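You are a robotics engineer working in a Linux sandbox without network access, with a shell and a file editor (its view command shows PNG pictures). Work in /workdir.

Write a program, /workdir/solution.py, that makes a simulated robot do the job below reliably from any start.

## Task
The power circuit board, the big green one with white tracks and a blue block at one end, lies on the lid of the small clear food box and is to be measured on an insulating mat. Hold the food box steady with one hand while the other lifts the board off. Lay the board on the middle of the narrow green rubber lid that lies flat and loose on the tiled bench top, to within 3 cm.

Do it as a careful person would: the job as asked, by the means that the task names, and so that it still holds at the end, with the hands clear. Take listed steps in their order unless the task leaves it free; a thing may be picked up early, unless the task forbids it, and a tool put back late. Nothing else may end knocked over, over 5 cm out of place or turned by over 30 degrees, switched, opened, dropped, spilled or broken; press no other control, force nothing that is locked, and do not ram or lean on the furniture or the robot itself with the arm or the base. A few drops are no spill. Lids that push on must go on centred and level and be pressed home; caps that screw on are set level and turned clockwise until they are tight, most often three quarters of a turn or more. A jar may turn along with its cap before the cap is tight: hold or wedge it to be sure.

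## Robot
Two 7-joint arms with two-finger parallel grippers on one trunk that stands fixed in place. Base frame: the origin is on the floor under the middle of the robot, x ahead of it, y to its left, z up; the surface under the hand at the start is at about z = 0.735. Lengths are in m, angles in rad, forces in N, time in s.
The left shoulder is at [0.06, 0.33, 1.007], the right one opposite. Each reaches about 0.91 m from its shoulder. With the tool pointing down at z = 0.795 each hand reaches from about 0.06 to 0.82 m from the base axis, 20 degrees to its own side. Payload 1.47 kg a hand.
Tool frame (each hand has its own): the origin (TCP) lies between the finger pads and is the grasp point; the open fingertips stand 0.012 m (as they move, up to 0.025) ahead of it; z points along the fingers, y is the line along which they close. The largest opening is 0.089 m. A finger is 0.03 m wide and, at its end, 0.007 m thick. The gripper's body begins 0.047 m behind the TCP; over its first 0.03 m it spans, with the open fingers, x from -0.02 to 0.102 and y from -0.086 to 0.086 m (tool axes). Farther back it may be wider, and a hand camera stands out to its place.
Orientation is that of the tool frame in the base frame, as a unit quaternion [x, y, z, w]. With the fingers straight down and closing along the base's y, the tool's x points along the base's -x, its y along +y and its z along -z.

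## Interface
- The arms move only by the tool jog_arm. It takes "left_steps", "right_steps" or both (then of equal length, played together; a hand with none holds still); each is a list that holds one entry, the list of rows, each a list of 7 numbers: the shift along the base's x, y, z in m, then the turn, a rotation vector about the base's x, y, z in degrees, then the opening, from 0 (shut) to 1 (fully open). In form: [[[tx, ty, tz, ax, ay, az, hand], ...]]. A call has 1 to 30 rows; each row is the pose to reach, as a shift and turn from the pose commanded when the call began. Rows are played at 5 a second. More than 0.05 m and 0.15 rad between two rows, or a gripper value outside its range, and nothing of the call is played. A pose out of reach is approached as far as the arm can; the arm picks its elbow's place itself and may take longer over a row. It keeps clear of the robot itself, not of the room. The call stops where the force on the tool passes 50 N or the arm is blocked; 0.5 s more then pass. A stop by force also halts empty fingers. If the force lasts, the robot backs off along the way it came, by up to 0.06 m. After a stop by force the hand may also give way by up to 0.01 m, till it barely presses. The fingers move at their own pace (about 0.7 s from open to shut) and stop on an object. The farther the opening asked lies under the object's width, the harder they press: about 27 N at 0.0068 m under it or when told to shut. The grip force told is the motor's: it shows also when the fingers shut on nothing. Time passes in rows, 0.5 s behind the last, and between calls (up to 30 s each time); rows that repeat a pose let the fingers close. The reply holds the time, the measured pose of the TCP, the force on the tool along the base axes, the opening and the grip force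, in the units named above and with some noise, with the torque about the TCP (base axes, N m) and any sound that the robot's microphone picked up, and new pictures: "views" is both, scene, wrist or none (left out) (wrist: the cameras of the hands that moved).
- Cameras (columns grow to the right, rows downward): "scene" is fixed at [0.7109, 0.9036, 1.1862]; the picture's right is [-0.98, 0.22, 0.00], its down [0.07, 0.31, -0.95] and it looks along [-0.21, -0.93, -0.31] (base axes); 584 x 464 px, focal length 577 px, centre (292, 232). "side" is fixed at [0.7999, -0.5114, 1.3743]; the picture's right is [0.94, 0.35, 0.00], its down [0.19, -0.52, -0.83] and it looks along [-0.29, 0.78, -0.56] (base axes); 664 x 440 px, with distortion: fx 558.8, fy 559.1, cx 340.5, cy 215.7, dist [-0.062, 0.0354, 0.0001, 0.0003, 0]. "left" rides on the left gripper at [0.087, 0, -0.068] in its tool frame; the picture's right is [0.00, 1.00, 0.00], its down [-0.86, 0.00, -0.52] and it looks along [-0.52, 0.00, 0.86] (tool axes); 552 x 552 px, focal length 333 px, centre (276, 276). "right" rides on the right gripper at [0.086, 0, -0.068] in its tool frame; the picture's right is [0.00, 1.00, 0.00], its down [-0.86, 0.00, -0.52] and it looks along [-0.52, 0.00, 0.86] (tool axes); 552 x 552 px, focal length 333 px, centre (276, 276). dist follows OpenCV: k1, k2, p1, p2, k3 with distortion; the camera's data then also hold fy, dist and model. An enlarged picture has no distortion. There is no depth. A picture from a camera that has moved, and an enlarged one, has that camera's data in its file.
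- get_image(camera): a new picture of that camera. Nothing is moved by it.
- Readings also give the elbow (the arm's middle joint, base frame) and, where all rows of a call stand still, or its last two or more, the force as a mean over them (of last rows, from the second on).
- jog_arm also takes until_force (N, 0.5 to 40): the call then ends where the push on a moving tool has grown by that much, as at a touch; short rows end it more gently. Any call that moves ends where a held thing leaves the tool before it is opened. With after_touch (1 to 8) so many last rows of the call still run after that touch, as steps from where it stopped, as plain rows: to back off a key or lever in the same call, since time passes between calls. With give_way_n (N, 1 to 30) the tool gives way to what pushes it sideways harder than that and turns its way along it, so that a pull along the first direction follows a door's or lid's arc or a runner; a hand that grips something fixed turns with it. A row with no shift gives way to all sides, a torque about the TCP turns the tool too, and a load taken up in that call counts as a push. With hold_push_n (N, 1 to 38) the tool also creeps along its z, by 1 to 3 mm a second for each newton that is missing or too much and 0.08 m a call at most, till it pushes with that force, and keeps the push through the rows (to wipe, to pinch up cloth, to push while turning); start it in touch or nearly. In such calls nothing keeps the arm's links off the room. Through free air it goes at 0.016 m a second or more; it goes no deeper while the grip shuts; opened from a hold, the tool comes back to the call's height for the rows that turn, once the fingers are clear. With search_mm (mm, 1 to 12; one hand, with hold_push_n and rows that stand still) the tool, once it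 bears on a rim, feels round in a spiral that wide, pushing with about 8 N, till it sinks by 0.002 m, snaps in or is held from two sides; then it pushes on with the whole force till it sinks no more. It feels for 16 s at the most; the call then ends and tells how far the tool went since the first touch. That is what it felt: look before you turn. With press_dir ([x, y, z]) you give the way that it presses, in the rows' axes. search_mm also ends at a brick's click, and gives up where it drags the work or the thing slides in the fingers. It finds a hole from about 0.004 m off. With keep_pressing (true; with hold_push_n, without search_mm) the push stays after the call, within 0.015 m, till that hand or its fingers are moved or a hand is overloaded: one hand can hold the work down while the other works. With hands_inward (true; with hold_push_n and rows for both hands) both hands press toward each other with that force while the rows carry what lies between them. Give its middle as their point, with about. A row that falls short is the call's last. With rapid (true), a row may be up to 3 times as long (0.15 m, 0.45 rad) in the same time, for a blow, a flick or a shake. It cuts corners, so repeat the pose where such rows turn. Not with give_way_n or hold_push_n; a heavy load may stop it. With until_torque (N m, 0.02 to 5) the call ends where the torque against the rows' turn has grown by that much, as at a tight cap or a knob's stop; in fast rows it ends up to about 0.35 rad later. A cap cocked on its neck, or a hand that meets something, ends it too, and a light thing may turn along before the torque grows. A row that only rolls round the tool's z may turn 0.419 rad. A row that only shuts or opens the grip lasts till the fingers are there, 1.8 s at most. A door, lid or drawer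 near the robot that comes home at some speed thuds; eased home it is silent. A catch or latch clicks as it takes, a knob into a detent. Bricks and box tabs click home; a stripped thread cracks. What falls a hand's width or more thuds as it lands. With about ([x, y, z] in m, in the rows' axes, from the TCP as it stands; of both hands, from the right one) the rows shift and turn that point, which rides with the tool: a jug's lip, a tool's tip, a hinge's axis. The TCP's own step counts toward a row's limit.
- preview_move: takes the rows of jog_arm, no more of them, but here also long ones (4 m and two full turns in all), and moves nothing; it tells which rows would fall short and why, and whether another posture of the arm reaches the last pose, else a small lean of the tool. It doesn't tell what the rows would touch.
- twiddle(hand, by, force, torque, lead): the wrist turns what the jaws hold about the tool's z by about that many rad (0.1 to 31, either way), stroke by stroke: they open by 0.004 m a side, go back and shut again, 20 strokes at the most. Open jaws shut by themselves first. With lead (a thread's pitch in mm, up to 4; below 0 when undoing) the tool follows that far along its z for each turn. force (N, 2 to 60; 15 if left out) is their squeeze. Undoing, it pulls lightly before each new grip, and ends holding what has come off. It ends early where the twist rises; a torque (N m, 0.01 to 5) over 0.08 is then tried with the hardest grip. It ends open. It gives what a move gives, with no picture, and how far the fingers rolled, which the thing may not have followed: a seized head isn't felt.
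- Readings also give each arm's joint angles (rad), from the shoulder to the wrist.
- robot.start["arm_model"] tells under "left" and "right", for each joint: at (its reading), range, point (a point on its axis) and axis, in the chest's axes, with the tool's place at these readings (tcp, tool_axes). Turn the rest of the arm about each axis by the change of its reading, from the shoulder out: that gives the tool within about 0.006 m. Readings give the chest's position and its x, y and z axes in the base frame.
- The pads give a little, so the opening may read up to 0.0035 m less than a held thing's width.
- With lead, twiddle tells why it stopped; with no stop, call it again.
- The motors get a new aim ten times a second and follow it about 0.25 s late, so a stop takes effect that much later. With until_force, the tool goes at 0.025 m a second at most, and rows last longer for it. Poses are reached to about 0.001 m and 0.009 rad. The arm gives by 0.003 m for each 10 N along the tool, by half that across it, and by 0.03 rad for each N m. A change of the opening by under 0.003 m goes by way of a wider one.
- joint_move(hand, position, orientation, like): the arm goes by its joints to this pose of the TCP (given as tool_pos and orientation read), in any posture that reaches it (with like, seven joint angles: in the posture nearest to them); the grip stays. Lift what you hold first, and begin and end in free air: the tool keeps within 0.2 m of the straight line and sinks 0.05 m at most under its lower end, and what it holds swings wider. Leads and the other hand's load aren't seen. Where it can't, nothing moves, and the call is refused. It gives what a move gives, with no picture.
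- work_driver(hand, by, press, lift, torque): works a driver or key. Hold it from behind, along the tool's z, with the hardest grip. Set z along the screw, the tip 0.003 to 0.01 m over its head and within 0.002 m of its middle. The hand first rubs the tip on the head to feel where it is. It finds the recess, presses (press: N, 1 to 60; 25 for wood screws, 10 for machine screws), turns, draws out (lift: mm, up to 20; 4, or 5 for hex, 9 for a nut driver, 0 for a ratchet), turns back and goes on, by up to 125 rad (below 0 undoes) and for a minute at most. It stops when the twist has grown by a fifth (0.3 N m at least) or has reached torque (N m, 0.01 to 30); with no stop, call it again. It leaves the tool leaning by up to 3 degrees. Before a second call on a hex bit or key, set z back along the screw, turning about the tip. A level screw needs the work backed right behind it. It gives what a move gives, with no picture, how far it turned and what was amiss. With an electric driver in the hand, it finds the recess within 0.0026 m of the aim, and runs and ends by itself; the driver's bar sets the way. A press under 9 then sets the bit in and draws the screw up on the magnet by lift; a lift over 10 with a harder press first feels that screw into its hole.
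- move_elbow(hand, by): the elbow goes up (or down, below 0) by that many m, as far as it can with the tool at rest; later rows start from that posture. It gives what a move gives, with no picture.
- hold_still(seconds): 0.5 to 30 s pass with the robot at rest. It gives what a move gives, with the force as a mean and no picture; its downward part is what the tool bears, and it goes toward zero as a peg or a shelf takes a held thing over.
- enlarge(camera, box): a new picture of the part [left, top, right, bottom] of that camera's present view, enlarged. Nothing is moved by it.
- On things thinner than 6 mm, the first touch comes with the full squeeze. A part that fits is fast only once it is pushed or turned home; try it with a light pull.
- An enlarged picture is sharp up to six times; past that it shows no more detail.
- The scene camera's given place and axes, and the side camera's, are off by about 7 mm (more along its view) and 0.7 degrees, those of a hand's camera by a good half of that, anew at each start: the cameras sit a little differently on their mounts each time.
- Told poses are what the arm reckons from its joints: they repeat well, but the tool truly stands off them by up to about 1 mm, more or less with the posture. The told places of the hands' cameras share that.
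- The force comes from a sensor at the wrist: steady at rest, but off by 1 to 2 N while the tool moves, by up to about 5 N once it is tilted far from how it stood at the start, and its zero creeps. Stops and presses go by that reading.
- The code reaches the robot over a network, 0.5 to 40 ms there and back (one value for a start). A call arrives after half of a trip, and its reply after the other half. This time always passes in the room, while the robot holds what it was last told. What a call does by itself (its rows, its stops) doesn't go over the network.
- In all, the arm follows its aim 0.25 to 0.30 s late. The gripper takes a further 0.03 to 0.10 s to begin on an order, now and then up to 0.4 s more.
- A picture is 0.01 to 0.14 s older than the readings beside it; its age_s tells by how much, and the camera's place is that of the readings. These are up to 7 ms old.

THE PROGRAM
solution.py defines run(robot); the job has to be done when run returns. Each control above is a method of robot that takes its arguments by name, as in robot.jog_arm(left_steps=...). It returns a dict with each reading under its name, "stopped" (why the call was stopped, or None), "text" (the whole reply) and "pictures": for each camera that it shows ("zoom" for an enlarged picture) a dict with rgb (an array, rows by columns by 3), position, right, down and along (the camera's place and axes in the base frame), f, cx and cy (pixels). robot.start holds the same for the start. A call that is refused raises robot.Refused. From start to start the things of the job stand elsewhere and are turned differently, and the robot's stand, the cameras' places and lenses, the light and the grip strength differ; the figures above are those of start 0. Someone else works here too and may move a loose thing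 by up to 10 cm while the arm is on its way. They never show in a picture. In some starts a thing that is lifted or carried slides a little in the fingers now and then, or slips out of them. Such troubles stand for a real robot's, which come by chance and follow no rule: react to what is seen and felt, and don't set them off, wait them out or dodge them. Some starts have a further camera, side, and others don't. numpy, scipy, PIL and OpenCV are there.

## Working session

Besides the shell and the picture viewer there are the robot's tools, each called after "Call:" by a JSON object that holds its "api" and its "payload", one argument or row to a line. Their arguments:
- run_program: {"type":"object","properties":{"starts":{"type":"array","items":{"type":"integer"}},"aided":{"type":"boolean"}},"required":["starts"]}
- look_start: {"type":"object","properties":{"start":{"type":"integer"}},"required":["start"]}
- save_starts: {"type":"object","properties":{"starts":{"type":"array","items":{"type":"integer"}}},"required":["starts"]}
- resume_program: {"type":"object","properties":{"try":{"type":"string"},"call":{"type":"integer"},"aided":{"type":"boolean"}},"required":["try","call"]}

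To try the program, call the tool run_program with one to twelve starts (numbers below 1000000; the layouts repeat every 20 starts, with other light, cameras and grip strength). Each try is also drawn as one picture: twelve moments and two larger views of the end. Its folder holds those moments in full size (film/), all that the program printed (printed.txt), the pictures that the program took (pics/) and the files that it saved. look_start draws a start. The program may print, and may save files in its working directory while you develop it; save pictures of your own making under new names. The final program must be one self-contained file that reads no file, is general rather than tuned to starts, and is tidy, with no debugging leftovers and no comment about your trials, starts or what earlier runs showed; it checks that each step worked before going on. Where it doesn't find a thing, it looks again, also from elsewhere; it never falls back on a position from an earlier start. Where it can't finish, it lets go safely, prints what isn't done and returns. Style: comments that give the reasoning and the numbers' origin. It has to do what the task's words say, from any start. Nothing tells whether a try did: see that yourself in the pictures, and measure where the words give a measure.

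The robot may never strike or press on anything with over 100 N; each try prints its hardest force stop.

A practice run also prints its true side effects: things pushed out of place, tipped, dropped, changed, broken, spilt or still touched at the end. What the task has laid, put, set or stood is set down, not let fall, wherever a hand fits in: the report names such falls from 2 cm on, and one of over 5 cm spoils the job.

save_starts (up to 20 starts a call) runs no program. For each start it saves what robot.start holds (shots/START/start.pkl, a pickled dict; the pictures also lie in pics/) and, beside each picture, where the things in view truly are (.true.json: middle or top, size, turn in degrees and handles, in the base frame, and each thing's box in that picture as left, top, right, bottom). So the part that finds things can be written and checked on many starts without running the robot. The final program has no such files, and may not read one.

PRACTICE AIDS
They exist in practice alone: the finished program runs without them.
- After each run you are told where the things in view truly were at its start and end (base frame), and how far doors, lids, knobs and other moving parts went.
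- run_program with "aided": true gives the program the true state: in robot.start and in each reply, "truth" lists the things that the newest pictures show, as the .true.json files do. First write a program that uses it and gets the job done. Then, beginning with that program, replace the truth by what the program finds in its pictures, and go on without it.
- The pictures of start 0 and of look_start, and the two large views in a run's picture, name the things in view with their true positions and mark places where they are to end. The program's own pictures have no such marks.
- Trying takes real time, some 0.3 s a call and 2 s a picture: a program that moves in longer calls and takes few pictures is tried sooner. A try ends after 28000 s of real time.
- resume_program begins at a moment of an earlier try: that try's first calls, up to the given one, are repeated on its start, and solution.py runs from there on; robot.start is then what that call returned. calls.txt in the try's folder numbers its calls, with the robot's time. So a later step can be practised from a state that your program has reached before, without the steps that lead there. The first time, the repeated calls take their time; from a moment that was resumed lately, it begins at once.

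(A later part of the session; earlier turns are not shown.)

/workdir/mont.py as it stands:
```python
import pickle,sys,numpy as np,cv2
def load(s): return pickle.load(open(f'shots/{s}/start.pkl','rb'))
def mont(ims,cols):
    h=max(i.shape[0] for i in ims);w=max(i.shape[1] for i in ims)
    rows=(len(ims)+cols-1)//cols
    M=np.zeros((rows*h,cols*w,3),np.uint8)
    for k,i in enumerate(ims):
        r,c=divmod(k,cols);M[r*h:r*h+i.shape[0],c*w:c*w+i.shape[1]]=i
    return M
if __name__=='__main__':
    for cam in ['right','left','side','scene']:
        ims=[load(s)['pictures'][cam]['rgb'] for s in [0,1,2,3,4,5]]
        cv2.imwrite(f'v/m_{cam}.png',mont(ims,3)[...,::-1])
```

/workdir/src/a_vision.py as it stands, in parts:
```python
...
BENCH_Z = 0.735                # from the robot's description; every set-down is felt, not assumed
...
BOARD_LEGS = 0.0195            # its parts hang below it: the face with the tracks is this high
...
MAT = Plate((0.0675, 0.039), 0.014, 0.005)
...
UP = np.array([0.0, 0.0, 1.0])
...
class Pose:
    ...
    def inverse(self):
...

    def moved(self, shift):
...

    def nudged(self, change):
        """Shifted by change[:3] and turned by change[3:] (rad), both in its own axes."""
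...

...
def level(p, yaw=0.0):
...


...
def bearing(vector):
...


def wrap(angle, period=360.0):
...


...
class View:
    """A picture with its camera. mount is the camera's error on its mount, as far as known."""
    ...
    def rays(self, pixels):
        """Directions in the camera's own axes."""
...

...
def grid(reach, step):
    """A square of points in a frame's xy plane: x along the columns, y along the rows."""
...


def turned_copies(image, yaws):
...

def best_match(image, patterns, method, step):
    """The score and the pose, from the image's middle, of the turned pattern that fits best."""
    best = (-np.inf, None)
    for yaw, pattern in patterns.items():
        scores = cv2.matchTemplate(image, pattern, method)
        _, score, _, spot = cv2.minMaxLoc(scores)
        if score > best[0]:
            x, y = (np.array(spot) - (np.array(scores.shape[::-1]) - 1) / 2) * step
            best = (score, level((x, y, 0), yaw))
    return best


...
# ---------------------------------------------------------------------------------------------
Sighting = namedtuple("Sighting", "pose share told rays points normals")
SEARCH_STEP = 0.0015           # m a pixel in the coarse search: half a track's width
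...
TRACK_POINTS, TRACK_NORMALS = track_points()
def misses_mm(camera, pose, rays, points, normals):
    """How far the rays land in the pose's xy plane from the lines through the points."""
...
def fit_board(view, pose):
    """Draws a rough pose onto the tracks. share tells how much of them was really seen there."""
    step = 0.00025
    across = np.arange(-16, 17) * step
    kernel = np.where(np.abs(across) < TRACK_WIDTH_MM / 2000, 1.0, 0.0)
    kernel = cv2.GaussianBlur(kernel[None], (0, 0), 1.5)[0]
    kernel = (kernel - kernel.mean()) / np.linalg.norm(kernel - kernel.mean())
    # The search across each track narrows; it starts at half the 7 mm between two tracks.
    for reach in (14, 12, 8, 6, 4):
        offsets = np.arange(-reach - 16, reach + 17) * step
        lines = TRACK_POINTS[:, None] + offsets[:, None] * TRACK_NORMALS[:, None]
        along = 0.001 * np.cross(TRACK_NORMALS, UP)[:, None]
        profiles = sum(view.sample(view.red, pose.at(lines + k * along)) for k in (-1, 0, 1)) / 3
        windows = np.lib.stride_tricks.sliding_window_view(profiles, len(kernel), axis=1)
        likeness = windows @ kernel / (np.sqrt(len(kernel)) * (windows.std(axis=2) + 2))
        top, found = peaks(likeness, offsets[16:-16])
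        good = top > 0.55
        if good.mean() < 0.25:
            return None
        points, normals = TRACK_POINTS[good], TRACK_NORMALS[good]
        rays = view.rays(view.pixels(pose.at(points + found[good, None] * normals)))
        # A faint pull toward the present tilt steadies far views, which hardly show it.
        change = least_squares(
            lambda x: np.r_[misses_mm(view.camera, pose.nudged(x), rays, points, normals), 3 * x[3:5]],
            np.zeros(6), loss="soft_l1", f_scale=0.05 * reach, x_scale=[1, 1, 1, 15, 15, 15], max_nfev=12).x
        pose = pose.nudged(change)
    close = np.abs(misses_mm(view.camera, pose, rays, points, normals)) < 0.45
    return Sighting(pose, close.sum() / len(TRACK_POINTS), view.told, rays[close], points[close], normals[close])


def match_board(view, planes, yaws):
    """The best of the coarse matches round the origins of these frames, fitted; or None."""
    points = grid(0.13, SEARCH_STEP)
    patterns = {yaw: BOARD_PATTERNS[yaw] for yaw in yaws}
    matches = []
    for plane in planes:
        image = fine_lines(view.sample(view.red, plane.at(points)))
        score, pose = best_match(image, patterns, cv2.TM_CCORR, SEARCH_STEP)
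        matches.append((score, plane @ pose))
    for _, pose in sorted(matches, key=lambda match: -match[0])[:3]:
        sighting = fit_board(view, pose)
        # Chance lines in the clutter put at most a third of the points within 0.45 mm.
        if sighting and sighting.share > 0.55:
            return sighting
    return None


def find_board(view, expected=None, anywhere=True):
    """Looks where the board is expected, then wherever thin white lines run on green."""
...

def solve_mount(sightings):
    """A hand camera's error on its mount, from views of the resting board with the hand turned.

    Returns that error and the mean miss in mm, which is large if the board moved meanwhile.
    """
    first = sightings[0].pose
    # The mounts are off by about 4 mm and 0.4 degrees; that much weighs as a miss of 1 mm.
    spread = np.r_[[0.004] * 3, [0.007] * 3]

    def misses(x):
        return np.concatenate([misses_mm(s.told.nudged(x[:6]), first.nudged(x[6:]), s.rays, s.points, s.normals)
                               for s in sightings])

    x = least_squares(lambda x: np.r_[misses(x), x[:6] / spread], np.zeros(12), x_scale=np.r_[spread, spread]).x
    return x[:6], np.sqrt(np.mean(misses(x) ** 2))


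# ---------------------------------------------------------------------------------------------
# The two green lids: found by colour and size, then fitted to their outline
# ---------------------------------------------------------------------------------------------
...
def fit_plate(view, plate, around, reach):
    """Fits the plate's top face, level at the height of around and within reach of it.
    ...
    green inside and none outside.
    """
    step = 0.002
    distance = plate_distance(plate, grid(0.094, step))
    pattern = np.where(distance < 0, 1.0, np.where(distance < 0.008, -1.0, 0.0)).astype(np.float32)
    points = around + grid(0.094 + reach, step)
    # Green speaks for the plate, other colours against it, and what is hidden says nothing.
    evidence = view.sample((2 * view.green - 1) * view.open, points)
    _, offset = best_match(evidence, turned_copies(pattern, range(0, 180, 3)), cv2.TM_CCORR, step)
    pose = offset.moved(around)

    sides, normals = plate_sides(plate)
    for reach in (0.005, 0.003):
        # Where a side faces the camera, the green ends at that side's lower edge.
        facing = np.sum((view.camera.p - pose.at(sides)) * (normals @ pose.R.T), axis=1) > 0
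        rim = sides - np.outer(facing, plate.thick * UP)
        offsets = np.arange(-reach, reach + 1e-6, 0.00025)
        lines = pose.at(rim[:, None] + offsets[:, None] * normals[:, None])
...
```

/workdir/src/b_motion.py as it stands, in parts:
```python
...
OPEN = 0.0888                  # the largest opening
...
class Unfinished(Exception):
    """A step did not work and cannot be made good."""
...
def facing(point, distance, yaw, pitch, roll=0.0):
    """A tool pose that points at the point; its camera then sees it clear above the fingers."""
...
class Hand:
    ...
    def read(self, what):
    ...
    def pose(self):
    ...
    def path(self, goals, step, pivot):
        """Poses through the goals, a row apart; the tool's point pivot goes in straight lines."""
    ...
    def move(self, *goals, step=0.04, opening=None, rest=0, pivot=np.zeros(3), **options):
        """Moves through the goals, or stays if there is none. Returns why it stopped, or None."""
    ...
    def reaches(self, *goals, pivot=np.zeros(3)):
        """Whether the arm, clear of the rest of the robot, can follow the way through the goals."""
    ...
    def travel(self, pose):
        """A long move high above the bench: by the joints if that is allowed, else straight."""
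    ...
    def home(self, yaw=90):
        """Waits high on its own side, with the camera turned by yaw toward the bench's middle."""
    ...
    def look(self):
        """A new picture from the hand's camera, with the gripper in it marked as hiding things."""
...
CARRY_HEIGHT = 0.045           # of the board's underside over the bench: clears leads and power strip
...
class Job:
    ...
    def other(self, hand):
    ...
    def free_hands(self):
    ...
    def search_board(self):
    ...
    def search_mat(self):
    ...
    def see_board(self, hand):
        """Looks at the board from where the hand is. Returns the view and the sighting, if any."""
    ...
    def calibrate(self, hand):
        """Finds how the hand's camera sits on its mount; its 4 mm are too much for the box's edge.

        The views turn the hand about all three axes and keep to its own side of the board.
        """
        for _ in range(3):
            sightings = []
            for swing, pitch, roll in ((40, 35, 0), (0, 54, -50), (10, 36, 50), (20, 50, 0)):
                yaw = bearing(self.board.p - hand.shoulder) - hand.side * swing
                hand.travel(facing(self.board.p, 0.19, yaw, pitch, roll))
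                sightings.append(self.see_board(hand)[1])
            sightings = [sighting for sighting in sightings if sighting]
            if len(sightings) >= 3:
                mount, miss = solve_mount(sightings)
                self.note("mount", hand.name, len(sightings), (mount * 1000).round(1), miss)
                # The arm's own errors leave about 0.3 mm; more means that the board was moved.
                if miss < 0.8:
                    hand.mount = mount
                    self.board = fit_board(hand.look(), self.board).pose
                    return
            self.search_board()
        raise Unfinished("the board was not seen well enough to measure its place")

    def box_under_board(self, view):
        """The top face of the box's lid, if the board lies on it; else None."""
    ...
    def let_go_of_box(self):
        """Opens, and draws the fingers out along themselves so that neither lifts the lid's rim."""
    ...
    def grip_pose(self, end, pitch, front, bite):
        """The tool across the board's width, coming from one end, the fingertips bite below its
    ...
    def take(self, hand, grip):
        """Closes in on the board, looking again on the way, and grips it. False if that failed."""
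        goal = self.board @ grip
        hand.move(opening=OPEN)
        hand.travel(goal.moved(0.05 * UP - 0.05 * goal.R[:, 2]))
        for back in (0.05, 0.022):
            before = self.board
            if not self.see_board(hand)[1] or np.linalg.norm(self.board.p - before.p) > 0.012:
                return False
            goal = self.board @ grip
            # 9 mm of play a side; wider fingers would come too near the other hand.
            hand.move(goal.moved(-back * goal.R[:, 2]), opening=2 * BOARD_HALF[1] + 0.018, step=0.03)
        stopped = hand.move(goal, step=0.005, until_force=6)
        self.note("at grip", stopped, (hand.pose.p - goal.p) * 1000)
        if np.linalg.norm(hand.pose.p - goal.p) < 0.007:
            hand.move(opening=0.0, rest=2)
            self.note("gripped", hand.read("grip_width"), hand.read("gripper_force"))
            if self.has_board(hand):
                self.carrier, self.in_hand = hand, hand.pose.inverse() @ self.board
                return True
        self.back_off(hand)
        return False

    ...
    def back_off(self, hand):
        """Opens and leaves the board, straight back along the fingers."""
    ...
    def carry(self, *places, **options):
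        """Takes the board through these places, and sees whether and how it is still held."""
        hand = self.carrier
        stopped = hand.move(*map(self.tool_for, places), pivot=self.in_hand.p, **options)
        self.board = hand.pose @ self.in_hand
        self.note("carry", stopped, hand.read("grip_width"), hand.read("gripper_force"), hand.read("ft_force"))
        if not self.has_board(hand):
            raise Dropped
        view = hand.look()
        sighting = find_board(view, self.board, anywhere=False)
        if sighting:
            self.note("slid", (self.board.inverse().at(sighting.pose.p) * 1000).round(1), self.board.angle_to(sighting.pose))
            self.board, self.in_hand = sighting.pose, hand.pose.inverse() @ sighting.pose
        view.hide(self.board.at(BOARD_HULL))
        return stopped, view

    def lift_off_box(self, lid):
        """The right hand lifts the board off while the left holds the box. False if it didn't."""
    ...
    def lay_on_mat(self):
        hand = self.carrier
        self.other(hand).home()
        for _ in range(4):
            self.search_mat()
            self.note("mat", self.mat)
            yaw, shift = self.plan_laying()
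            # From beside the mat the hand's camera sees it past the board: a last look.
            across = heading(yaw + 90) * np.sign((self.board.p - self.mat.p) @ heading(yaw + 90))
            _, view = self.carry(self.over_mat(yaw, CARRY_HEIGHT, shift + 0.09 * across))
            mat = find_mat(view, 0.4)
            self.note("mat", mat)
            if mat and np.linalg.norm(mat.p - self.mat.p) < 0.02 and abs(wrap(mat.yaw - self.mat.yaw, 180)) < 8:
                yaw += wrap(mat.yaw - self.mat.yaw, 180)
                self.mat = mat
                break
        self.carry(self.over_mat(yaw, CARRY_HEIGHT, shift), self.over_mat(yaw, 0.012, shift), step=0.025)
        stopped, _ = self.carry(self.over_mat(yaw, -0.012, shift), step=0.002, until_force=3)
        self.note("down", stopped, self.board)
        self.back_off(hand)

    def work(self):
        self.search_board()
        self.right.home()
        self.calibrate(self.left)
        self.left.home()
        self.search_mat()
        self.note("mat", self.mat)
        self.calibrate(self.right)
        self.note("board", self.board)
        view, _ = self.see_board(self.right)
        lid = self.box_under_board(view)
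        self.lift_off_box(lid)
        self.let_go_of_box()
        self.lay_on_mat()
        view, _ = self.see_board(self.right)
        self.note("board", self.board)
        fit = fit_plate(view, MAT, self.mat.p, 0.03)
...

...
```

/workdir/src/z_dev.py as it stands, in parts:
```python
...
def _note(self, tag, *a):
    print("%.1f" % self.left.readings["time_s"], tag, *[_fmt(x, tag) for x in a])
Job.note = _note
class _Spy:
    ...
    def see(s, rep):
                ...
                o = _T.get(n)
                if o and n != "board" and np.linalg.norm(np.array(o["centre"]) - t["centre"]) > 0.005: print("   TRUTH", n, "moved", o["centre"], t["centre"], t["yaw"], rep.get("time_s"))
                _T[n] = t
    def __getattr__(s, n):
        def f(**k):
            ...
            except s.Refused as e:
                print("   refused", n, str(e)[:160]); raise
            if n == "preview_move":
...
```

Call:
{"api": "run_program", "payload": {
  "starts": [0],
  "aided": true
}}

```text
start 0: the program ran to its end; ended at 74 s after 62 calls; force stops 0; side effects: none; picture: runs/007_start0/film.png
truly, at the start (base frame, m): small food box middle [0.805, 0.106, 0.797], turned -112.0 degrees; power circuit board middle [0.794, 0.111, 0.829], turned -77.0 degrees; spare green lid middle [0.387, 0.146, 0.737], turned -89.0 degrees; soldering gun plug middle [0.518, -0.025, 0.773], turned -99.0 degrees; power strip switch middle [0.55, -0.03, 0.765], turned to 12.0 degrees (shut -12.0, open 12.0); black clip lead middle [0.669, 0.192, 0.752]; long nose pliers middle [0.779, 0.369, 0.785], turned -98.0 degrees; soldering gun cord middle [0.579, -0.021, 0.758]; red clip lead middle [0.667, 0.178, 0.75]; long nose pliers handle middle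 [0.765, 0.39, 0.785], turned to 0.0 degrees (shut 0.0, open 32.0); black multimeter lead middle [0.753, 0.256, 0.776]; key scrap board middle [0.625, 0.555, 0.746], turned -80.0 degrees; red clip jaw middle [0.719, 0.163, 0.787], turned to -0.0 degrees (shut 0.0, open 28.0); crocodile clip middle [0.72, 0.162, 0.782], turned -40.0 degrees; solder spool middle [0.786, 0.326, 0.79], turned -70.0 degrees; black clip jaw middle [0.734, 0.178, 0.787], turned to -0.0 degrees (shut 0.0, open 28.0)
truly, at the end (base frame, m): small food box middle [0.806, 0.105, 0.797], turned -112.0 degrees; power circuit board middle [0.385, 0.146, 0.751], turned 0.0 degrees; spare green lid middle [0.387, 0.146, 0.737], turned -89.0 degrees; fan cord middle [0.623, -0.437, 0.742]; block battery middle [0.558, -0.63, 0.744], turned 80.0 degrees; key scrap board middle [0.625, 0.555, 0.746], turned -80.0 degrees; green carrier bag middle [0.608, 0.637, 0.762]; yellow scrap board middle [0.648, 0.578, 0.758], turned -58.0 degrees
truly, parts that move: power strip switch turns from -12 (shut) to 12 (open) degrees: 12 at the start, 12 to 12 on the way, 12 at the end; long nose pliers handle turns from 0 (shut) to 32 (open) degrees: 0 at the start, 0 to 0 on the way, 0 at the end; red clip jaw turns from 0 (shut) to 28 (open) degrees: -0 at the start, -0 to -0 on the way, -0 at the end; black clip jaw turns from 0 (shut) to 28 (open) degrees: -0 at the start, -0 to -0 on the way, -0 at the end; soldering gun trigger slides from 0 (shut) to 4 (open) mm: -0 at the start, -0 to -0 on the way, -0 at the end; combination pliers handle turns from 0 (shut) to 32 (open) degrees: -0 at the start, -0 to -0 on the way, -0 at the end
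16.2 mount left 4 [  3.8   2.   -5.3   9.7   4.5 -24.4] 0.4218
18.8 mat (0.391 0.142 0.740 y92 t0.0) err 3.6 -4.3 0.5 y0.5
27.7 mount right 4 [-3.9 -0.1 -4.5  2.6 -0.8  3.1] 0.1392
27.7 board (0.798 0.110 0.828 y12 t45.7) err 4.3 -1.5 -9.7 y-1.0
27.7 box (0.804 0.107 0.819 y159 t0.0) err -1.4 0.5 1.1 y0.9 0.5089 1
37.1 touch [ 0.7  0.  -0.6]
40.1 pinch 0.0225 6.5 [1.3, -1.7, 7.6]
41.9 held 0.0225 6.8 [1.6, -1.3, 5.7]
41.9 pitch 60
48.2 at grip None [ 0.8 -0.3  1.1]
49.8 gripped 0.0639 27.2
51.7 carry None 0.0639 27.2 [0.2, 0.1, -1.2]
51.7 slid [ 0.7 -0.   0.2] 0.2395
53.9 carry None 0.0639 27 [0.2, 0.0, -1.0]
53.9 slid [-0.1  0.  -0.2] 0.1637
61.3 mat (0.390 0.138 0.740 y92 t0.0) err 3.1 -7.9 0.5 y0.6
61.3 laying 92.11 92.11 0
64.2 carry None 0.0639 26.8 [0.0, -0.3, -1.2]
64.2 slid [ 1.  -0.2 -0.1] 0.2885
64.2 mat (0.385 0.146 0.740 y90 t0.0) err -1.6 0.0 0.5 y-0.8
66.1 carry None 0.0639 27.1 [0.0, 0.2, -1.0]
66.1 slid [ 0.   0.1 -0.4] 0.09182
68.0 carry stopped in row 7 (right hand): the force on the tool changed by as much as was asked; the commanded pose now l 0.0639 26.1 [0.2, -0.1, 0.2]
68.0 slid [-0.2 -0.   0.2] 0.1642
68.0 down stopped in row 7 (right hand): the force on the tool changed by as much as was asked; the commanded pose now l (0.385 0.146 0.762 y90 t0.3) err 0.1 0.2 2.4 y0.3
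71.0 board (0.384 0.146 0.761 y90 t0.3) err -0.7 0.3 1.3 y0.1
71.0 mat (0.386 0.134 0.740 y91 t0.0) err -1.4 -12.0 0.5 y-0.3 0.4151 0.9545
```

View /workdir/runs/007_start0/film.png

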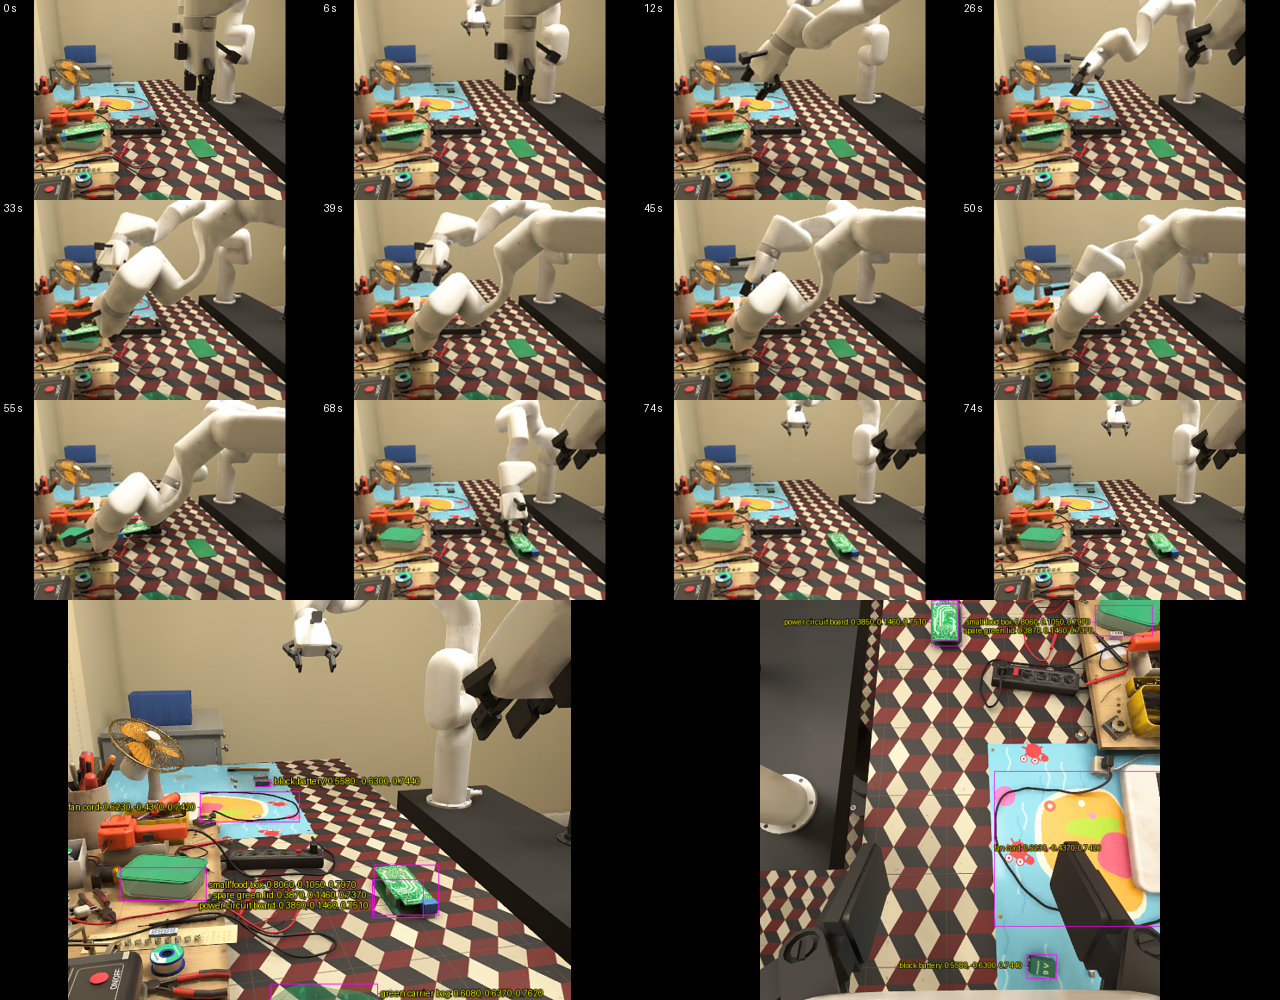

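```bash
cd /workdir; ls runs/007_start0/pics | grep png | tr '\n' ' '; cat runs/007_start0/calls.txt | tr '\n' ';'
```

```text
000_left.png 000_right.png 000_scene.png 000_side.png 001_left.png 002_right.png 006_left.png 009_left.png 011_left.png 013_left.png 014_left.png 017_left.png 019_right.png 021_right.png 024_right.png 026_right.png 027_right.png 028_right.png 043_right.png 045_right.png 051_right.png 053_right.png 060_left.png 063_right.png 065_right.png 068_right.png 071_right.png 1 0.1 s get_image;2 3.0 s get_image;3 6.2 s joint_move;4 8.3 s joint_move;5 8.3 s get_image;6 11.7 s joint_move;7 11.7 s get_image;8 13.9 s joint_move;9 13.9 s get_image;10 16.2 s joint_move;11 16.2 s get_image;12 16.2 s get_image;13 18.8 s joint_move;14 18.8 s get_image;15 21.6 s joint_move;16 21.7 s get_image;17 23.3 s joint_move;18 23.3 s get_image;19 26.1 s joint_move;20 26.1 s get_image;21 27.7 s joint_move;22 27.7 s get_image;23 27.8 s get_image;24 27.8 s get_image;25 30.0 s jog_arm;26 33.0 s joint_move;27 34.1 s jog_arm;28 35.4 s jog_arm;29 37.1 s jog_arm;30 38.8 s jog_arm;31 40.1 s jog_arm;32 41.9 s jog_arm;33 41.9 s preview_move;34 42.6 s jog_arm;35 44.8 s joint_move;36 44.8 s get_image;37 45.8 s jog_arm;38 45.8 s get_image;39 46.7 s jog_arm;40 48.2 s jog_arm;41 49.8 s jog_arm;42 51.7 s jog_arm;43 51.7 s get_image;44 53.9 s jog_arm;45 53.9 s get_image;46 54.9 s jog_arm;47 56.6 s jog_arm;48 58.2 s jog_arm;49 61.3 s joint_move;50 61.3 s get_image;51 61.5 s preview_move;52 64.2 s jog_arm;53 64.2 s get_image;54 66.1 s jog_arm;55 66.1 s get_image;56 68.0 s jog_arm;57 68.1 s get_image;58 69.2 s jog_arm;59 71.0 s jog_arm;60 71.0 s get_image;61 72.0 s jog_arm;62 74.0 s joint_move;
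```

```bash
cd /workdir; cat > rd.py <<'E'
import json,cv2,numpy as np,glob,sys
sys.path.insert(0,'src')
def pic(run,n):
    f=glob.glob(f'{run}/pics/{n:03d}_*.png')[0]
    p={k:(np.array(v) if isinstance(v,list) else v) for k,v in json.load(open(f[:-4]+'.json')).items()}
    p['rgb']=cv2.imread(f)[...,::-1].copy(); return p
E
cat > t5.py <<'E'
from rd import *
from a_vision import *
from mont import mont
ims=[]
for ns in [(6,9,11,13),(19,21,24,26)]:
    S=[]
    for n in ns:
        p=pic('runs/007_start0',n); s=find_board(View(p)); S.append(s); ims.append(p['rgb'])
        print(n,p['age_s'],s.pose.p.round(4),round(s.pose.yaw,1),round(s.pose.tilt,1),round(s.share,2),misses_mm(s.told,s.pose,s.rays,s.points,s.normals).std().round(3))
    for k in range(5):
        m,e=solve_mount([s for i,s in enumerate(S) if i!=k]); print(k,(m*1000).round(1),round(e,3))
cv2.imwrite('v/a.png',cv2.resize(mont(ims,4),None,fx=.7,fy=.7,interpolation=cv2.INTER_AREA)[...,::-1])
E
python3 t5.py
```

```text
6 0.036 [0.7992 0.1096 0.8329] 12.8 0.5 0.99 0.08
9 0.026 [0.7946 0.1096 0.8333] 12.5 0.2 0.98 0.09
11 0.029 [0.8    0.1112 0.8389] 12.6 0.2 0.96 0.12
13 0.038 [0.7978 0.1125 0.8339] 12.7 0.5 0.97 0.105
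0 [  3.1   0.4  -3.8   4.6   5.4 -14.5] 0.382
1 [ 5.4  0.7 -5.2  3.7  1.9 -6.7] 0.287
2 [ 2.4 -0.2 -5.8  1.7  2.1 -3.3] 0.192
3 [  4.1   2.4  -6.   10.    1.4 -15.3] 0.415
4 [  3.8   2.   -5.2   9.7   4.5 -24.4] 0.422
19 0.035 [0.797  0.1113 0.834 ] 13.1 0.5 0.89 0.132
21 0.023 [0.7975 0.1085 0.8372] 13.1 0.5 0.99 0.082
24 0.04 [0.7927 0.1112 0.8327] 13.4 0.2 0.87 0.139
26 0.028 [0.796  0.1088 0.8338] 13.3 0.6 0.9 0.128
0 [-3.8 -0.5 -4.   2.4 -0.4  2.3] 0.134
1 [-3.9 -0.1 -4.6  2.8 -0.5  0.1] 0.142
2 [-3.2 -0.2 -4.5  1.7 -2.1  1.5] 0.132
3 [-3.9 -0.1 -4.5  2.5 -0.8  2.5] 0.138
4 [-3.9 -0.1 -4.5  2.6 -0.8  3.1] 0.139
```

View /workdir/v/a.png

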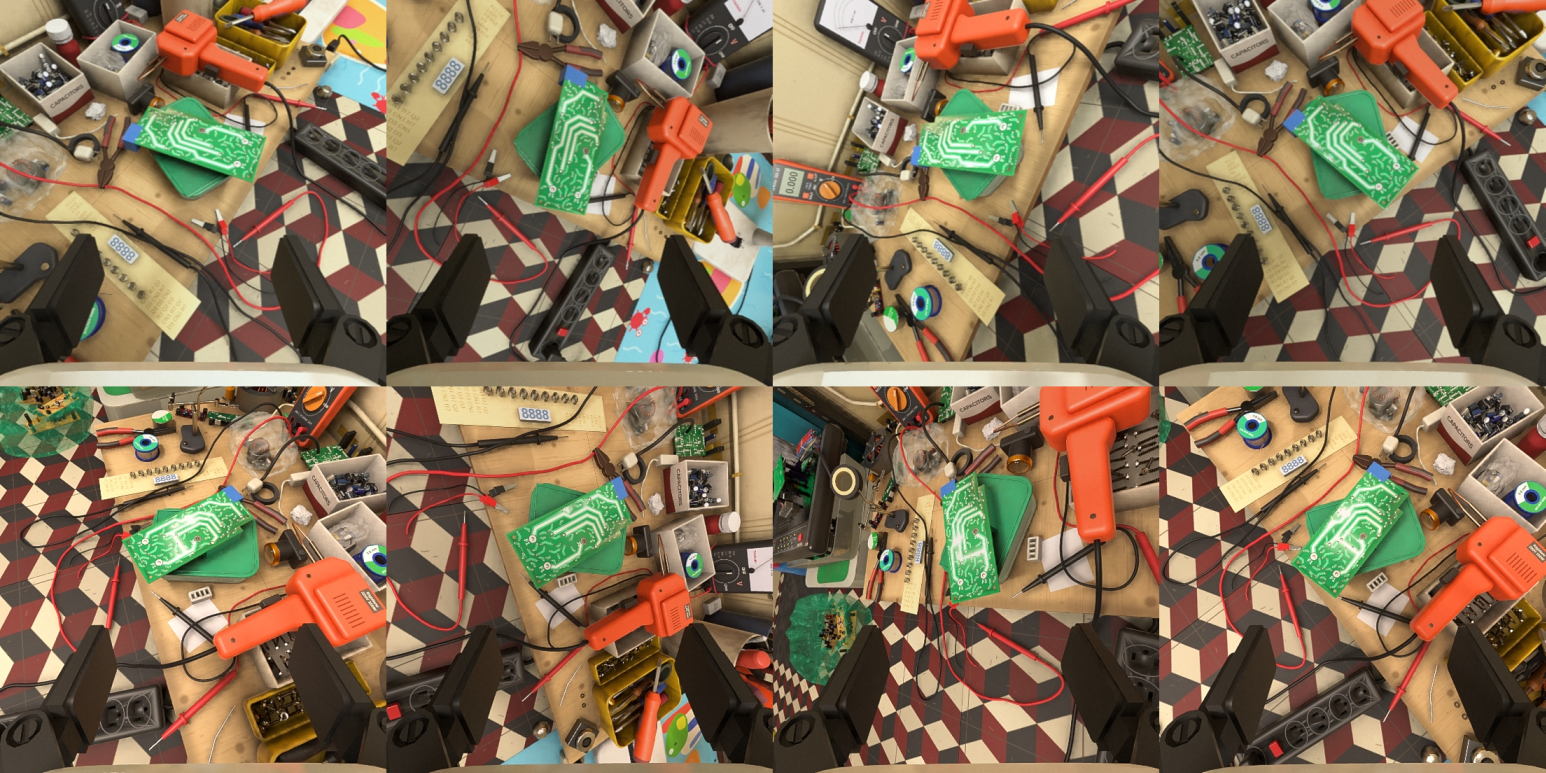

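```bash
cd /workdir; python3 - <<'E'
import re
a=open('src/a_vision.py').read()
a=a.replace('''Sighting = namedtuple("Sighting", "pose share told rays points normals")''','''Sighting = namedtuple("Sighting", "pose share view")''')
a=a.replace('''    return Sighting(pose, close.sum() / len(TRACK_POINTS), view.told, rays[close], points[close], normals[close])''','''    return Sighting(pose, close.sum() / len(TRACK_POINTS), view)''')
i=a.index('def solve_mount'); j=a.index('# ----',i)
a=a[:i]+'''def solve_mount(sightings):
    """A hand camera's error on its mount, from views of the resting board with the hand turned.

    Returns that error, the board's pose, and the largest distance left between it and a view's.
    """
    seen = [sighting.view.camera.inverse() @ sighting.pose for sighting in sightings]
    mount_spread = np.r_[[0.004] * 3, [0.007] * 3]    # the mounts are off by 4 mm and 0.4 degrees
    view_spread = np.r_[[0.0006] * 3, [0.005] * 3]    # what the arm's own errors add to each view

    def misses(x):
        board = sightings[0].pose.nudged(x[6:]).inverse()
        gaps = [board @ sighting.view.told.nudged(x[:6]) @ pose for sighting, pose in zip(sightings, seen)]
        return np.array([np.r_[gap.p, Rotation.from_matrix(gap.R).as_rotvec()] for gap in gaps])

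    x = least_squares(lambda x: np.r_[(misses(x) / view_spread).ravel(), x[:6] / mount_spread], np.zeros(12)).x
    return x[:6], sightings[0].pose.nudged(x[6:]), np.linalg.norm(misses(x)[:, :3], axis=1).max()


'''+a[j:]
a=a.replace('''def best_match(image, patterns, method, step):
    """The score and the pose, from the image's middle, of the turned pattern that fits best."""
    best = (-np.inf, None)
    for yaw, pattern in patterns.items():
        scores = cv2.matchTemplate(image, pattern, method)
        _, score, _, spot = cv2.minMaxLoc(scores)
        if score > best[0]:
            x, y = (np.array(spot) - (np.array(scores.shape[::-1]) - 1) / 2) * step
            best = (score, level((x, y, 0), yaw))
    return best
''','''def best_match(image, patterns, step, pull=0.0):
    """The score and the pose, from the image's middle, of the turned pattern that fits best.

    pull is the score that a match loses for each m that it lies from the middle.
    """
    size = len(next(iter(patterns.values())))
    shifts = grid((len(image) - size) / 2 * step, step)
    cost = pull * np.linalg.norm(shifts, axis=2)
    best = (-np.inf, None)
    for yaw, pattern in patterns.items():
        _, score, _, (column, row) = cv2.minMaxLoc(cv2.matchTemplate(image, pattern, cv2.TM_CCORR) - cost)
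        if score > best[0]:
            best = (score, level(shifts[row, column], yaw))
    return best
''')
a=a.replace("best_match(image, patterns, cv2.TM_CCORR, SEARCH_STEP)","best_match(image, patterns, SEARCH_STEP)")
a=a.replace('''    _, offset = best_match(evidence, turned_copies(pattern, range(0, 180, 3)), cv2.TM_CCORR, step)
''','''    # The pull, 2 pixels' worth for each step, decides where hidden sides leave the place open.
    _, offset = best_match(evidence, turned_copies(pattern, range(0, 180, 3)), step, pull=2 / step)
''')
open('src/a_vision.py','w').write(a)

b=open('src/b_motion.py').read()
b=b.replace('''                hand.travel(facing(self.board.p, 0.19, yaw, pitch, roll))
                sightings.append(self.see_board(hand)[1])
''','''                pose = facing(self.board.p, 0.19, yaw, pitch, roll)
                hand.move(pose) if sightings else hand.travel(pose)
                sightings.append(self.see_board(hand)[1])
''')
b=b.replace('''                mount, miss = solve_mount(sightings)
                self.note("mount", hand.name, len(sightings), (mount * 1000).round(1), miss)
                # The arm's own errors leave about 0.3 mm; more means that the board was moved.
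                if miss < 0.8:
                    hand.mount = mount
                    self.board = fit_board(hand.look(), self.board).pose
                    return
''','''                mount, board, miss = solve_mount(sightings)
                self.note("mount", hand.name, len(sightings), (mount * 1000).round(1), miss * 1000, board, hand.read("joint angles"))
                # The arm's own errors leave up to 1 mm; much more means that the board was moved.
                if miss < 0.002:
                    hand.mount, self.board = mount, board
                    return
''')
i=b.index('    def work(self)')
b=b[:i]+'''    def lift_off_bench(self):
        """Takes the board from wherever it lies, across its middle. False if that failed."""
        choices = []
        for hand in (self.left, self.right):
            for end in (0, 180):
                for pitch in (80, 60, 45):
                    grip = self.grip_pose(end, pitch, 0.02, 0.012)
                    tool = self.board @ grip
                    swing = abs(wrap(tool.yaw - bearing(tool.p - hand.shoulder)))
                    far = max(np.linalg.norm((p - hand.shoulder)[:2]) for p in (self.board.p, self.mat.p))
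                    if -tool.R[2, 2] > np.sin(np.radians(40)):
                        choices.append((far + 0.001 * swing - 0.002 * pitch, hand, grip))
        for _, hand, grip in sorted(choices, key=lambda choice: choice[0]):
            goal = self.board @ grip
            self.other(hand).home()
            if hand.reaches(goal.moved(0.05 * UP - 0.05 * goal.R[:, 2]), goal):
                self.note("bench grip", hand.name, goal.yaw, hand.read("joint angles"))
                if not self.take(hand, grip):
                    return False
                self.carry(self.board.moved(0.03 * UP), step=0.01)
                height = max(self.board.p[2], BENCH_Z + CARRY_HEIGHT + BOARD_LEGS)
                self.carry(level((*self.board.p[:2], height), self.board.yaw))
                return True
        raise Unfinished("the board lies out of reach")

    def inspect(self):
        """A close view of the resting board."""
        hand = self.last_hand
        for _ in range(3):
            view, sighting = self.see_board(hand)
            if sighting and np.linalg.norm(view.camera.p - self.board.p) < 0.32:
                return view
            if not sighting:
                self.search_board()
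            hand = min(self.free_hands(), key=lambda hand: np.linalg.norm(self.board.p - hand.shoulder))
            if self.other(hand) in self.free_hands():
                self.other(hand).home()
            hand.travel(facing(self.board.p, 0.19, bearing(self.board.p - hand.shoulder), 50))
        raise Unfinished("the board could not be seen from near")

    def lies_on_mat(self, view):
        if np.linalg.norm((self.board.p - self.mat.p)[:2]) > 0.1:
            return False
        fit = fit_plate(view, MAT, self.mat.p, 0.06)
        self.note("mat", fit.pose, fit.seen, fit.agreed)
        if fit.seen < 0.15 or fit.agreed < 0.6:
            return False
        self.mat = fit.pose
        gap = self.board.p - self.mat.p - BOARD_LEGS * UP
        return (np.linalg.norm(gap[:2]) < 0.012 and abs(gap[2]) < 0.006 and self.board.tilt < 5
                and abs(wrap(self.board.yaw - self.mat.yaw, 180)) < 15)

    def work(self):
        self.search_board()
        self.right.home()
        self.calibrate(self.left)
        self.left.home()
        self.search_mat()
        self.note("mat", self.mat)
        self.calibrate(self.right)
        self.last_hand = self.right
        for _ in range(8):
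            view = self.inspect()
            self.note("board", self.board)
            if self.lies_on_mat(view):
                return
            lid = self.box_under_board(view)
            try:
                if lid is None:
                    self.let_go_of_box()
                if self.lift_off_bench() if lid is None else self.lift_off_box(lid):
                    self.let_go_of_box()
                    self.lay_on_mat()
            except Dropped:
                self.note("DROPPED")
                self.back_off(self.carrier)
        raise Unfinished("the board is not on the middle of the rubber lid")

    def note(self, *a):
        pass


def run(robot):
    job = Job(robot)
    try:
        job.work()
        print("Done")
    except Unfinished as reason:
        print("Not done:", reason)
    job.let_go_of_box()
'''
b=b.replace('''        goal = self.board @ grip
        hand.move(opening=OPEN)
''','''        goal = self.board @ grip
        self.last_hand = hand
        hand.move(opening=OPEN)
''')
b=b.replace('''        self.note("down", stopped, self.board)''','''        self.note("down", bool(stopped), self.board, hand.read("joint angles"))''')
b=b.replace('''self.note("carry", stopped, hand''','''self.note("carry", bool(stopped), hand''')
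open('src/b_motion.py','w').write(b)
E
cat > mk.sh <<'E'
cat src/a_vision.py src/b_motion.py src/z_dev.py > solution.py; python3 -c "import solution"
E
sed -i 's/^    print("%.1f" % self.left.readings\["time_s"\], tag, \*\[_fmt(x, tag) for x in a\])/    _log("%.1f" % self.left.readings["time_s"], tag, *[_fmt(x, tag) for x in a])/; s/: print("   /: _log("   /; s/^                print("   refused/                _log("   refused/' src/z_dev.py
cat >> src/z_dev.py <<'E'
def _log(*a):
    with open("log.txt", "a") as f: print(*a, file=f)
E
sh mk.sh
```

```text
(no output)
```

Call:
{"api": "run_program", "payload": {
  "starts": [1,2,3,4],
  "aided": true
}}

```text
start 1: the program ran to its end; ended at 114 s after 95 calls; force stops 0; side effects: power board is still touched; picture: runs/008_start1/film.png
truly, at the start (base frame, m): small food box middle [0.855, 0.056, 0.797], turned -112.0 degrees; power circuit board middle [0.844, 0.061, 0.829], turned -77.0 degrees; spare green lid middle [0.496, 0.272, 0.737], turned 4.0 degrees; soldering gun plug middle [0.568, -0.074, 0.773], turned -99.0 degrees; power strip switch middle [0.6, -0.08, 0.765], turned to 12.0 degrees (shut -12.0, open 12.0); black clip lead middle [0.719, 0.143, 0.752]; red clip lead middle [0.717, 0.128, 0.75]; soldering gun cord middle [0.629, -0.071, 0.758]; red clip jaw middle [0.769, 0.113, 0.787], turned to -0.0 degrees (shut 0.0, open 28.0); crocodile clip middle [0.77, 0.112, 0.782], turned -40.0 degrees; power strip middle [0.647, -0.087, 0.748], turned -99.0 degrees; black clip jaw middle [0.784, 0.128, 0.787], turned to -0.0 degrees (shut 0.0, open 28.0); crocodile clip middle [0.785, 0.128, 0.782], turned 10.0 degrees; black multimeter lead middle [0.803, 0.207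, 0.776]; long nose pliers middle [0.829, 0.319, 0.785], turned -98.0 degrees; key scrap board middle [0.675, 0.505, 0.746], turned -80.0 degrees
truly, at the end (base frame, m): small food box middle [0.857, 0.054, 0.797], turned -112.0 degrees; power circuit board middle [0.488, 0.287, 0.789], turned -86.0 degrees; spare green lid middle [0.491, 0.281, 0.737], turned 5.0 degrees; black clip lead middle [0.719, 0.143, 0.752]; red clip lead middle [0.717, 0.128, 0.75]; key scrap board middle [0.675, 0.505, 0.746], turned -80.0 degrees; yellow scrap board middle [0.698, 0.528, 0.758], turned -58.0 degrees; black multimeter lead middle [0.803, 0.207, 0.776]; long nose pliers middle [0.829, 0.319, 0.785], turned -98.0 degrees; long nose pliers handle middle [0.815, 0.34, 0.785], turned to 0.0 degrees (shut 0.0, open 32.0); crocodile clip middle [0.785, 0.128, 0.782], turned 10.0 degrees; red multimeter probe middle [0.72, 0.066, 0.739], turned 70.0 degrees; black clip jaw middle [0.784, 0.128, 0.787], turned to -0.0 degrees (shut 0.0, open 28.0); black multimeter probe middle [0.829, 0.179, 0.784], turned 1.0 degrees; solder spool middle [0.835, 0.276, 0.79], turned -70.0 degrees; green carrier bag middle [0.658, 0.587, 0.762]
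truly, parts that move: power strip switch turns from -12 (shut) to 12 (open) degrees: 12 at the start, 12 to 12 on the way, 12 at the end; red clip jaw turns from 0 (shut) to 28 (open) degrees: -0 at the start, -0 to -0 on the way, -0 at the end; black clip jaw turns from 0 (shut) to 28 (open) degrees: -0 at the start, -0 to -0 on the way, -0 at the end; long nose pliers handle turns from 0 (shut) to 32 (open) degrees: 0 at the start, 0 to 0 on the way, 0 at the end; soldering gun trigger slides from 0 (shut) to 4 (open) mm: -0 at the start, -0 to -0 on the way, -0 at the end; combination pliers handle turns from 0 (shut) to 32 (open) degrees: -0 at the start, -0 to -0 on the way, -0 at the end; front stand clip turns from 0 (shut) to 28 (open) degrees: -0 at the start, -0 to -0 on the way, -0 at the end
Not done: the rubber lid was not found

start 2: the program ran to its end; ended at 99 s after 92 calls; force stops 0; side effects: red clip was pushed out of place; work lamp was pushed out of place; food box was pushed out of place; power board is still touched; picture: runs/008_start2/film.png
truly, at the start (base frame, m): small food box middle [0.805, 0.056, 0.797], turned -112.0 degrees; power circuit board middle [0.794, 0.061, 0.829], turned -77.0 degrees; spare green lid middle [0.472, 0.11, 0.737], turned -7.0 degrees; soldering gun plug middle [0.518, -0.075, 0.773], turned -99.0 degrees; power strip switch middle [0.549, -0.08, 0.765], turned to 12.0 degrees (shut -12.0, open 12.0); soldering gun cord middle [0.579, -0.071, 0.758]; power strip middle [0.597, -0.087, 0.748], turned -99.0 degrees; steel cap middle [0.691, -0.227, 0.743], turned -90.0 degrees; steel wire middle [0.747, -0.15, 0.782], turned -90.0 degrees; red analogue probe middle [0.731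, -0.116, 0.784], turned -161.0 degrees; thermostat middle [0.74, -0.236, 0.79], turned -55.0 degrees; black clip lead middle [0.669, 0.142, 0.752]; red clip lead middle [0.667, 0.128, 0.75]; red multimeter probe middle [0.67, 0.065, 0.739], turned 70.0 degrees; black analogue probe middle [0.753, -0.022, 0.784], turned 122.0 degrees; red clip jaw middle [0.719, 0.113, 0.787], turned to -0.0 degrees (shut 0.0, open 28.0)
truly, at the end (base frame, m): small food box middle [0.893, 0.022, 0.798], turned -116.0 degrees; power circuit board middle [0.765, 0.07, 0.793], turned -104.0 degrees; spare green lid middle [0.472, 0.11, 0.737], turned -7.0 degrees; red multimeter lead middle [0.758, 0.134, 0.773]; white connector middle [0.78, 0.0, 0.786], turned -90.0 degrees; red clip jaw middle [0.728, 0.134, 0.787], turned to -0.0 degrees (shut 0.0, open 28.0); crocodile clip middle [0.729, 0.134, 0.782], turned -5.0 degrees; black clip jaw middle [0.736, 0.143, 0.787], turned to -0.0 degrees (shut 0.0, open 28.0); crocodile clip middle [0.736, 0.143, 0.782], turned 2.0 degrees; paper scrap middle [0.766, -0.031, 0.78], its own corners [[0.731, -0.018, 0.78], [0.744, -0.061, 0.78], [0.802, -0.044, 0.78], [0.789, -0.001, 0.78]], 100% lying open; black analogue probe middle [0.753, -0.022, 0.784], turned 122.0 degrees; black multimeter probe middle [0.779, 0.178, 0.784], turned 1.0 degrees; red clip lead middle [0.673, 0.122, 0.75]; red multimeter probe middle [0.67, 0.065, 0.739], turned 70.0 degrees; food box lid middle [0.893, 0.022, 0.817], turned -116.0 degrees; black clip lead middle [0.671, 0.15, 0.752]
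truly, parts that move: power strip switch turns from -12 (shut) to 12 (open) degrees: 12 at the start, 12 to 12 on the way, 12 at the end; red clip jaw turns from 0 (shut) to 28 (open) degrees: -0 at the start, -0 to -0 on the way, -0 at the end; long nose pliers handle turns from 0 (shut) to 32 (open) degrees: 0 at the start, 0 to 0 on the way, 0 at the end; black clip jaw turns from 0 (shut) to 28 (open) degrees: -0 at the start, -0 to -0 on the way, -0 at the end; front stand clip turns from 0 (shut) to 28 (open) degrees: -0 at the start, -0 to -0 on the way, -0 at the end; soldering gun trigger slides from 0 (shut) to 4 (open) mm: -0 at the start, -0 to -0 on the way, -0 at the end; combination pliers handle turns from 0 (shut) to 32 (open) degrees: -0 at the start, -0 to 0.6 on the way, 0.6 at the end
Not done: the rubber lid was not found

start 3: the program ran to its end; ended at 89 s after 82 calls; force stops 0; side effects: power board is still touched; picture: runs/008_start3/film.png
truly, at the start (base frame, m): small food box middle [0.855, 0.106, 0.797], turned -112.0 degrees; power circuit board middle [0.844, 0.111, 0.829], turned -77.0 degrees; spare green lid middle [0.483, 0.245, 0.737], turned -78.0 degrees; soldering gun plug middle [0.568, -0.025, 0.773], turned -99.0 degrees; power strip switch middle [0.6, -0.03, 0.765], turned to 12.0 degrees (shut -12.0, open 12.0); soldering gun cord middle [0.629, -0.021, 0.758]; power strip middle [0.647, -0.037, 0.748], turned -99.0 degrees; red multimeter probe middle [0.72, 0.115, 0.739], turned 70.0 degrees; red analogue probe middle [0.781, -0.066, 0.784], turned -161.0 degrees; steel wire middle [0.797, -0.1, 0.782], turned -90.0 degrees; steel cap middle [0.741, -0.177, 0.743], turned -90.0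 degrees; thermostat middle [0.79, -0.186, 0.79], turned -55.0 degrees; black analogue probe middle [0.803, 0.028, 0.784], turned 122.0 degrees; red clip lead middle [0.717, 0.178, 0.75]; paper scrap middle [0.816, 0.019, 0.78], its own corners [[0.781, 0.032, 0.78], [0.794, -0.011, 0.78], [0.852, 0.006, 0.78], [0.839, 0.049, 0.78]], 100% lying open; red clip jaw middle [0.769, 0.163, 0.787], turned to -0.0 degrees (shut 0.0, open 28.0)
truly, at the end (base frame, m): small food box middle [0.855, 0.106, 0.797], turned -112.0 degrees; power circuit board middle [0.481, 0.244, 0.789], turned 12.0 degrees; spare green lid middle [0.482, 0.245, 0.737], turned -78.0 degrees; black clip lead middle [0.719, 0.192, 0.752]; red clip lead middle [0.717, 0.178, 0.75]; red multimeter probe middle [0.72, 0.115, 0.739], turned 70.0 degrees; soldering gun plug middle [0.568, -0.025, 0.773], turned -99.0 degrees; crocodile clip middle [0.77, 0.162, 0.782], turned -40.0 degrees; red clip jaw middle [0.769, 0.163, 0.787], turned to -0.0 degrees (shut 0.0, open 28.0); power strip switch middle [0.6, -0.03, 0.765], turned to 12.0 degrees (shut -12.0, open 12.0); soldering gun cord middle [0.629, -0.021, 0.758]; crocodile clip middle [0.785, 0.178, 0.782], turned 10.0 degrees; black clip jaw middle [0.784, 0.178, 0.787], turned to -0.0 degrees (shut 0.0, open 28.0); black multimeter lead middle [0.803, 0.256, 0.776]; power strip middle [0.647, -0.037, 0.748], turned -99.0 degrees; black multimeter probe middle [0.829, 0.228, 0.784], turned 1.0 degrees
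truly, parts that move: power strip switch turns from -12 (shut) to 12 (open) degrees: 12 at the start, 12 to 12 on the way, 12 at the end; red clip jaw turns from 0 (shut) to 28 (open) degrees: -0 at the start, -0 to -0 on the way, -0 at the end; black clip jaw turns from 0 (shut) to 28 (open) degrees: -0 at the start, -0 to -0 on the way, -0 at the end; soldering gun trigger slides from 0 (shut) to 4 (open) mm: -0 at the start, -0 to -0 on the way, -0 at the end; combination pliers handle turns from 0 (shut) to 32 (open) degrees: -0 at the start, -0 to -0 on the way, -0 at the end; front stand clip turns from 0 (shut) to 28 (open) degrees: -0 at the start, -0 to -0 on the way, -0 at the end
Not done: the rubber lid was not found

start 4: the program ran to its end; ended at 29 s after 27 calls; force stops 0; side effects: none; picture: runs/008_start4/film.png
truly, at the start (base frame, m): small food box middle [0.805, 0.056, 0.797], turned -112.0 degrees; power circuit board middle [0.794, 0.061, 0.829], turned -77.0 degrees; spare green lid middle [0.365, 0.212, 0.737], turned -166.0 degrees; soldering gun plug middle [0.518, -0.075, 0.773], turned -99.0 degrees; power strip switch middle [0.549, -0.08, 0.765], turned to 12.0 degrees (shut -12.0, open 12.0); soldering gun cord middle [0.579, -0.071, 0.758]; power strip middle [0.597, -0.087, 0.748], turned -99.0 degrees; red analogue probe middle [0.731, -0.116, 0.784], turned -161.0 degrees; red multimeter probe middle [0.67, 0.065, 0.739], turned 70.0 degrees; steel wire middle [0.747, -0.15, 0.782], turned -90.0 degrees; black analogue probe middle [0.753, -0.022, 0.784], turned 122.0 degrees; black clip lead middle [0.669, 0.142, 0.752]; steel cap middle [0.691, -0.227, 0.743], turned -90.0 degrees; red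 clip lead middle [0.667, 0.128, 0.75]; thermostat middle [0.74, -0.236, 0.79], turned -55.0 degrees; paper scrap middle [0.766, -0.031, 0.78], its own corners [[0.731, -0.018, 0.78], [0.744, -0.061, 0.78], [0.802, -0.044, 0.78], [0.789, -0.001, 0.78]], 100% lying open
truly, at the end (base frame, m): small food box middle [0.805, 0.056, 0.797], turned -112.0 degrees; power circuit board middle [0.794, 0.061, 0.829], turned -77.0 degrees; spare green lid middle [0.365, 0.212, 0.737], turned -166.0 degrees; green carrier bag middle [0.608, 0.587, 0.762]; fan cord middle [0.622, -0.487, 0.742]; key scrap board middle [0.625, 0.505, 0.746], turned -80.0 degrees; yellow scrap board middle [0.648, 0.528, 0.758], turned -58.0 degrees
truly, parts that move: power strip switch turns from -12 (shut) to 12 (open) degrees: 12 at the start, 12 to 12 on the way, 12 at the end; red clip jaw turns from 0 (shut) to 28 (open) degrees: -0 at the start, -0 to -0 on the way, -0 at the end; black clip jaw turns from 0 (shut) to 28 (open) degrees: -0 at the start, -0 to -0 on the way, -0 at the end; front stand clip turns from 0 (shut) to 28 (open) degrees: -0 at the start, -0 to -0 on the way, -0 at the end
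Not done: the rubber lid was not found
```

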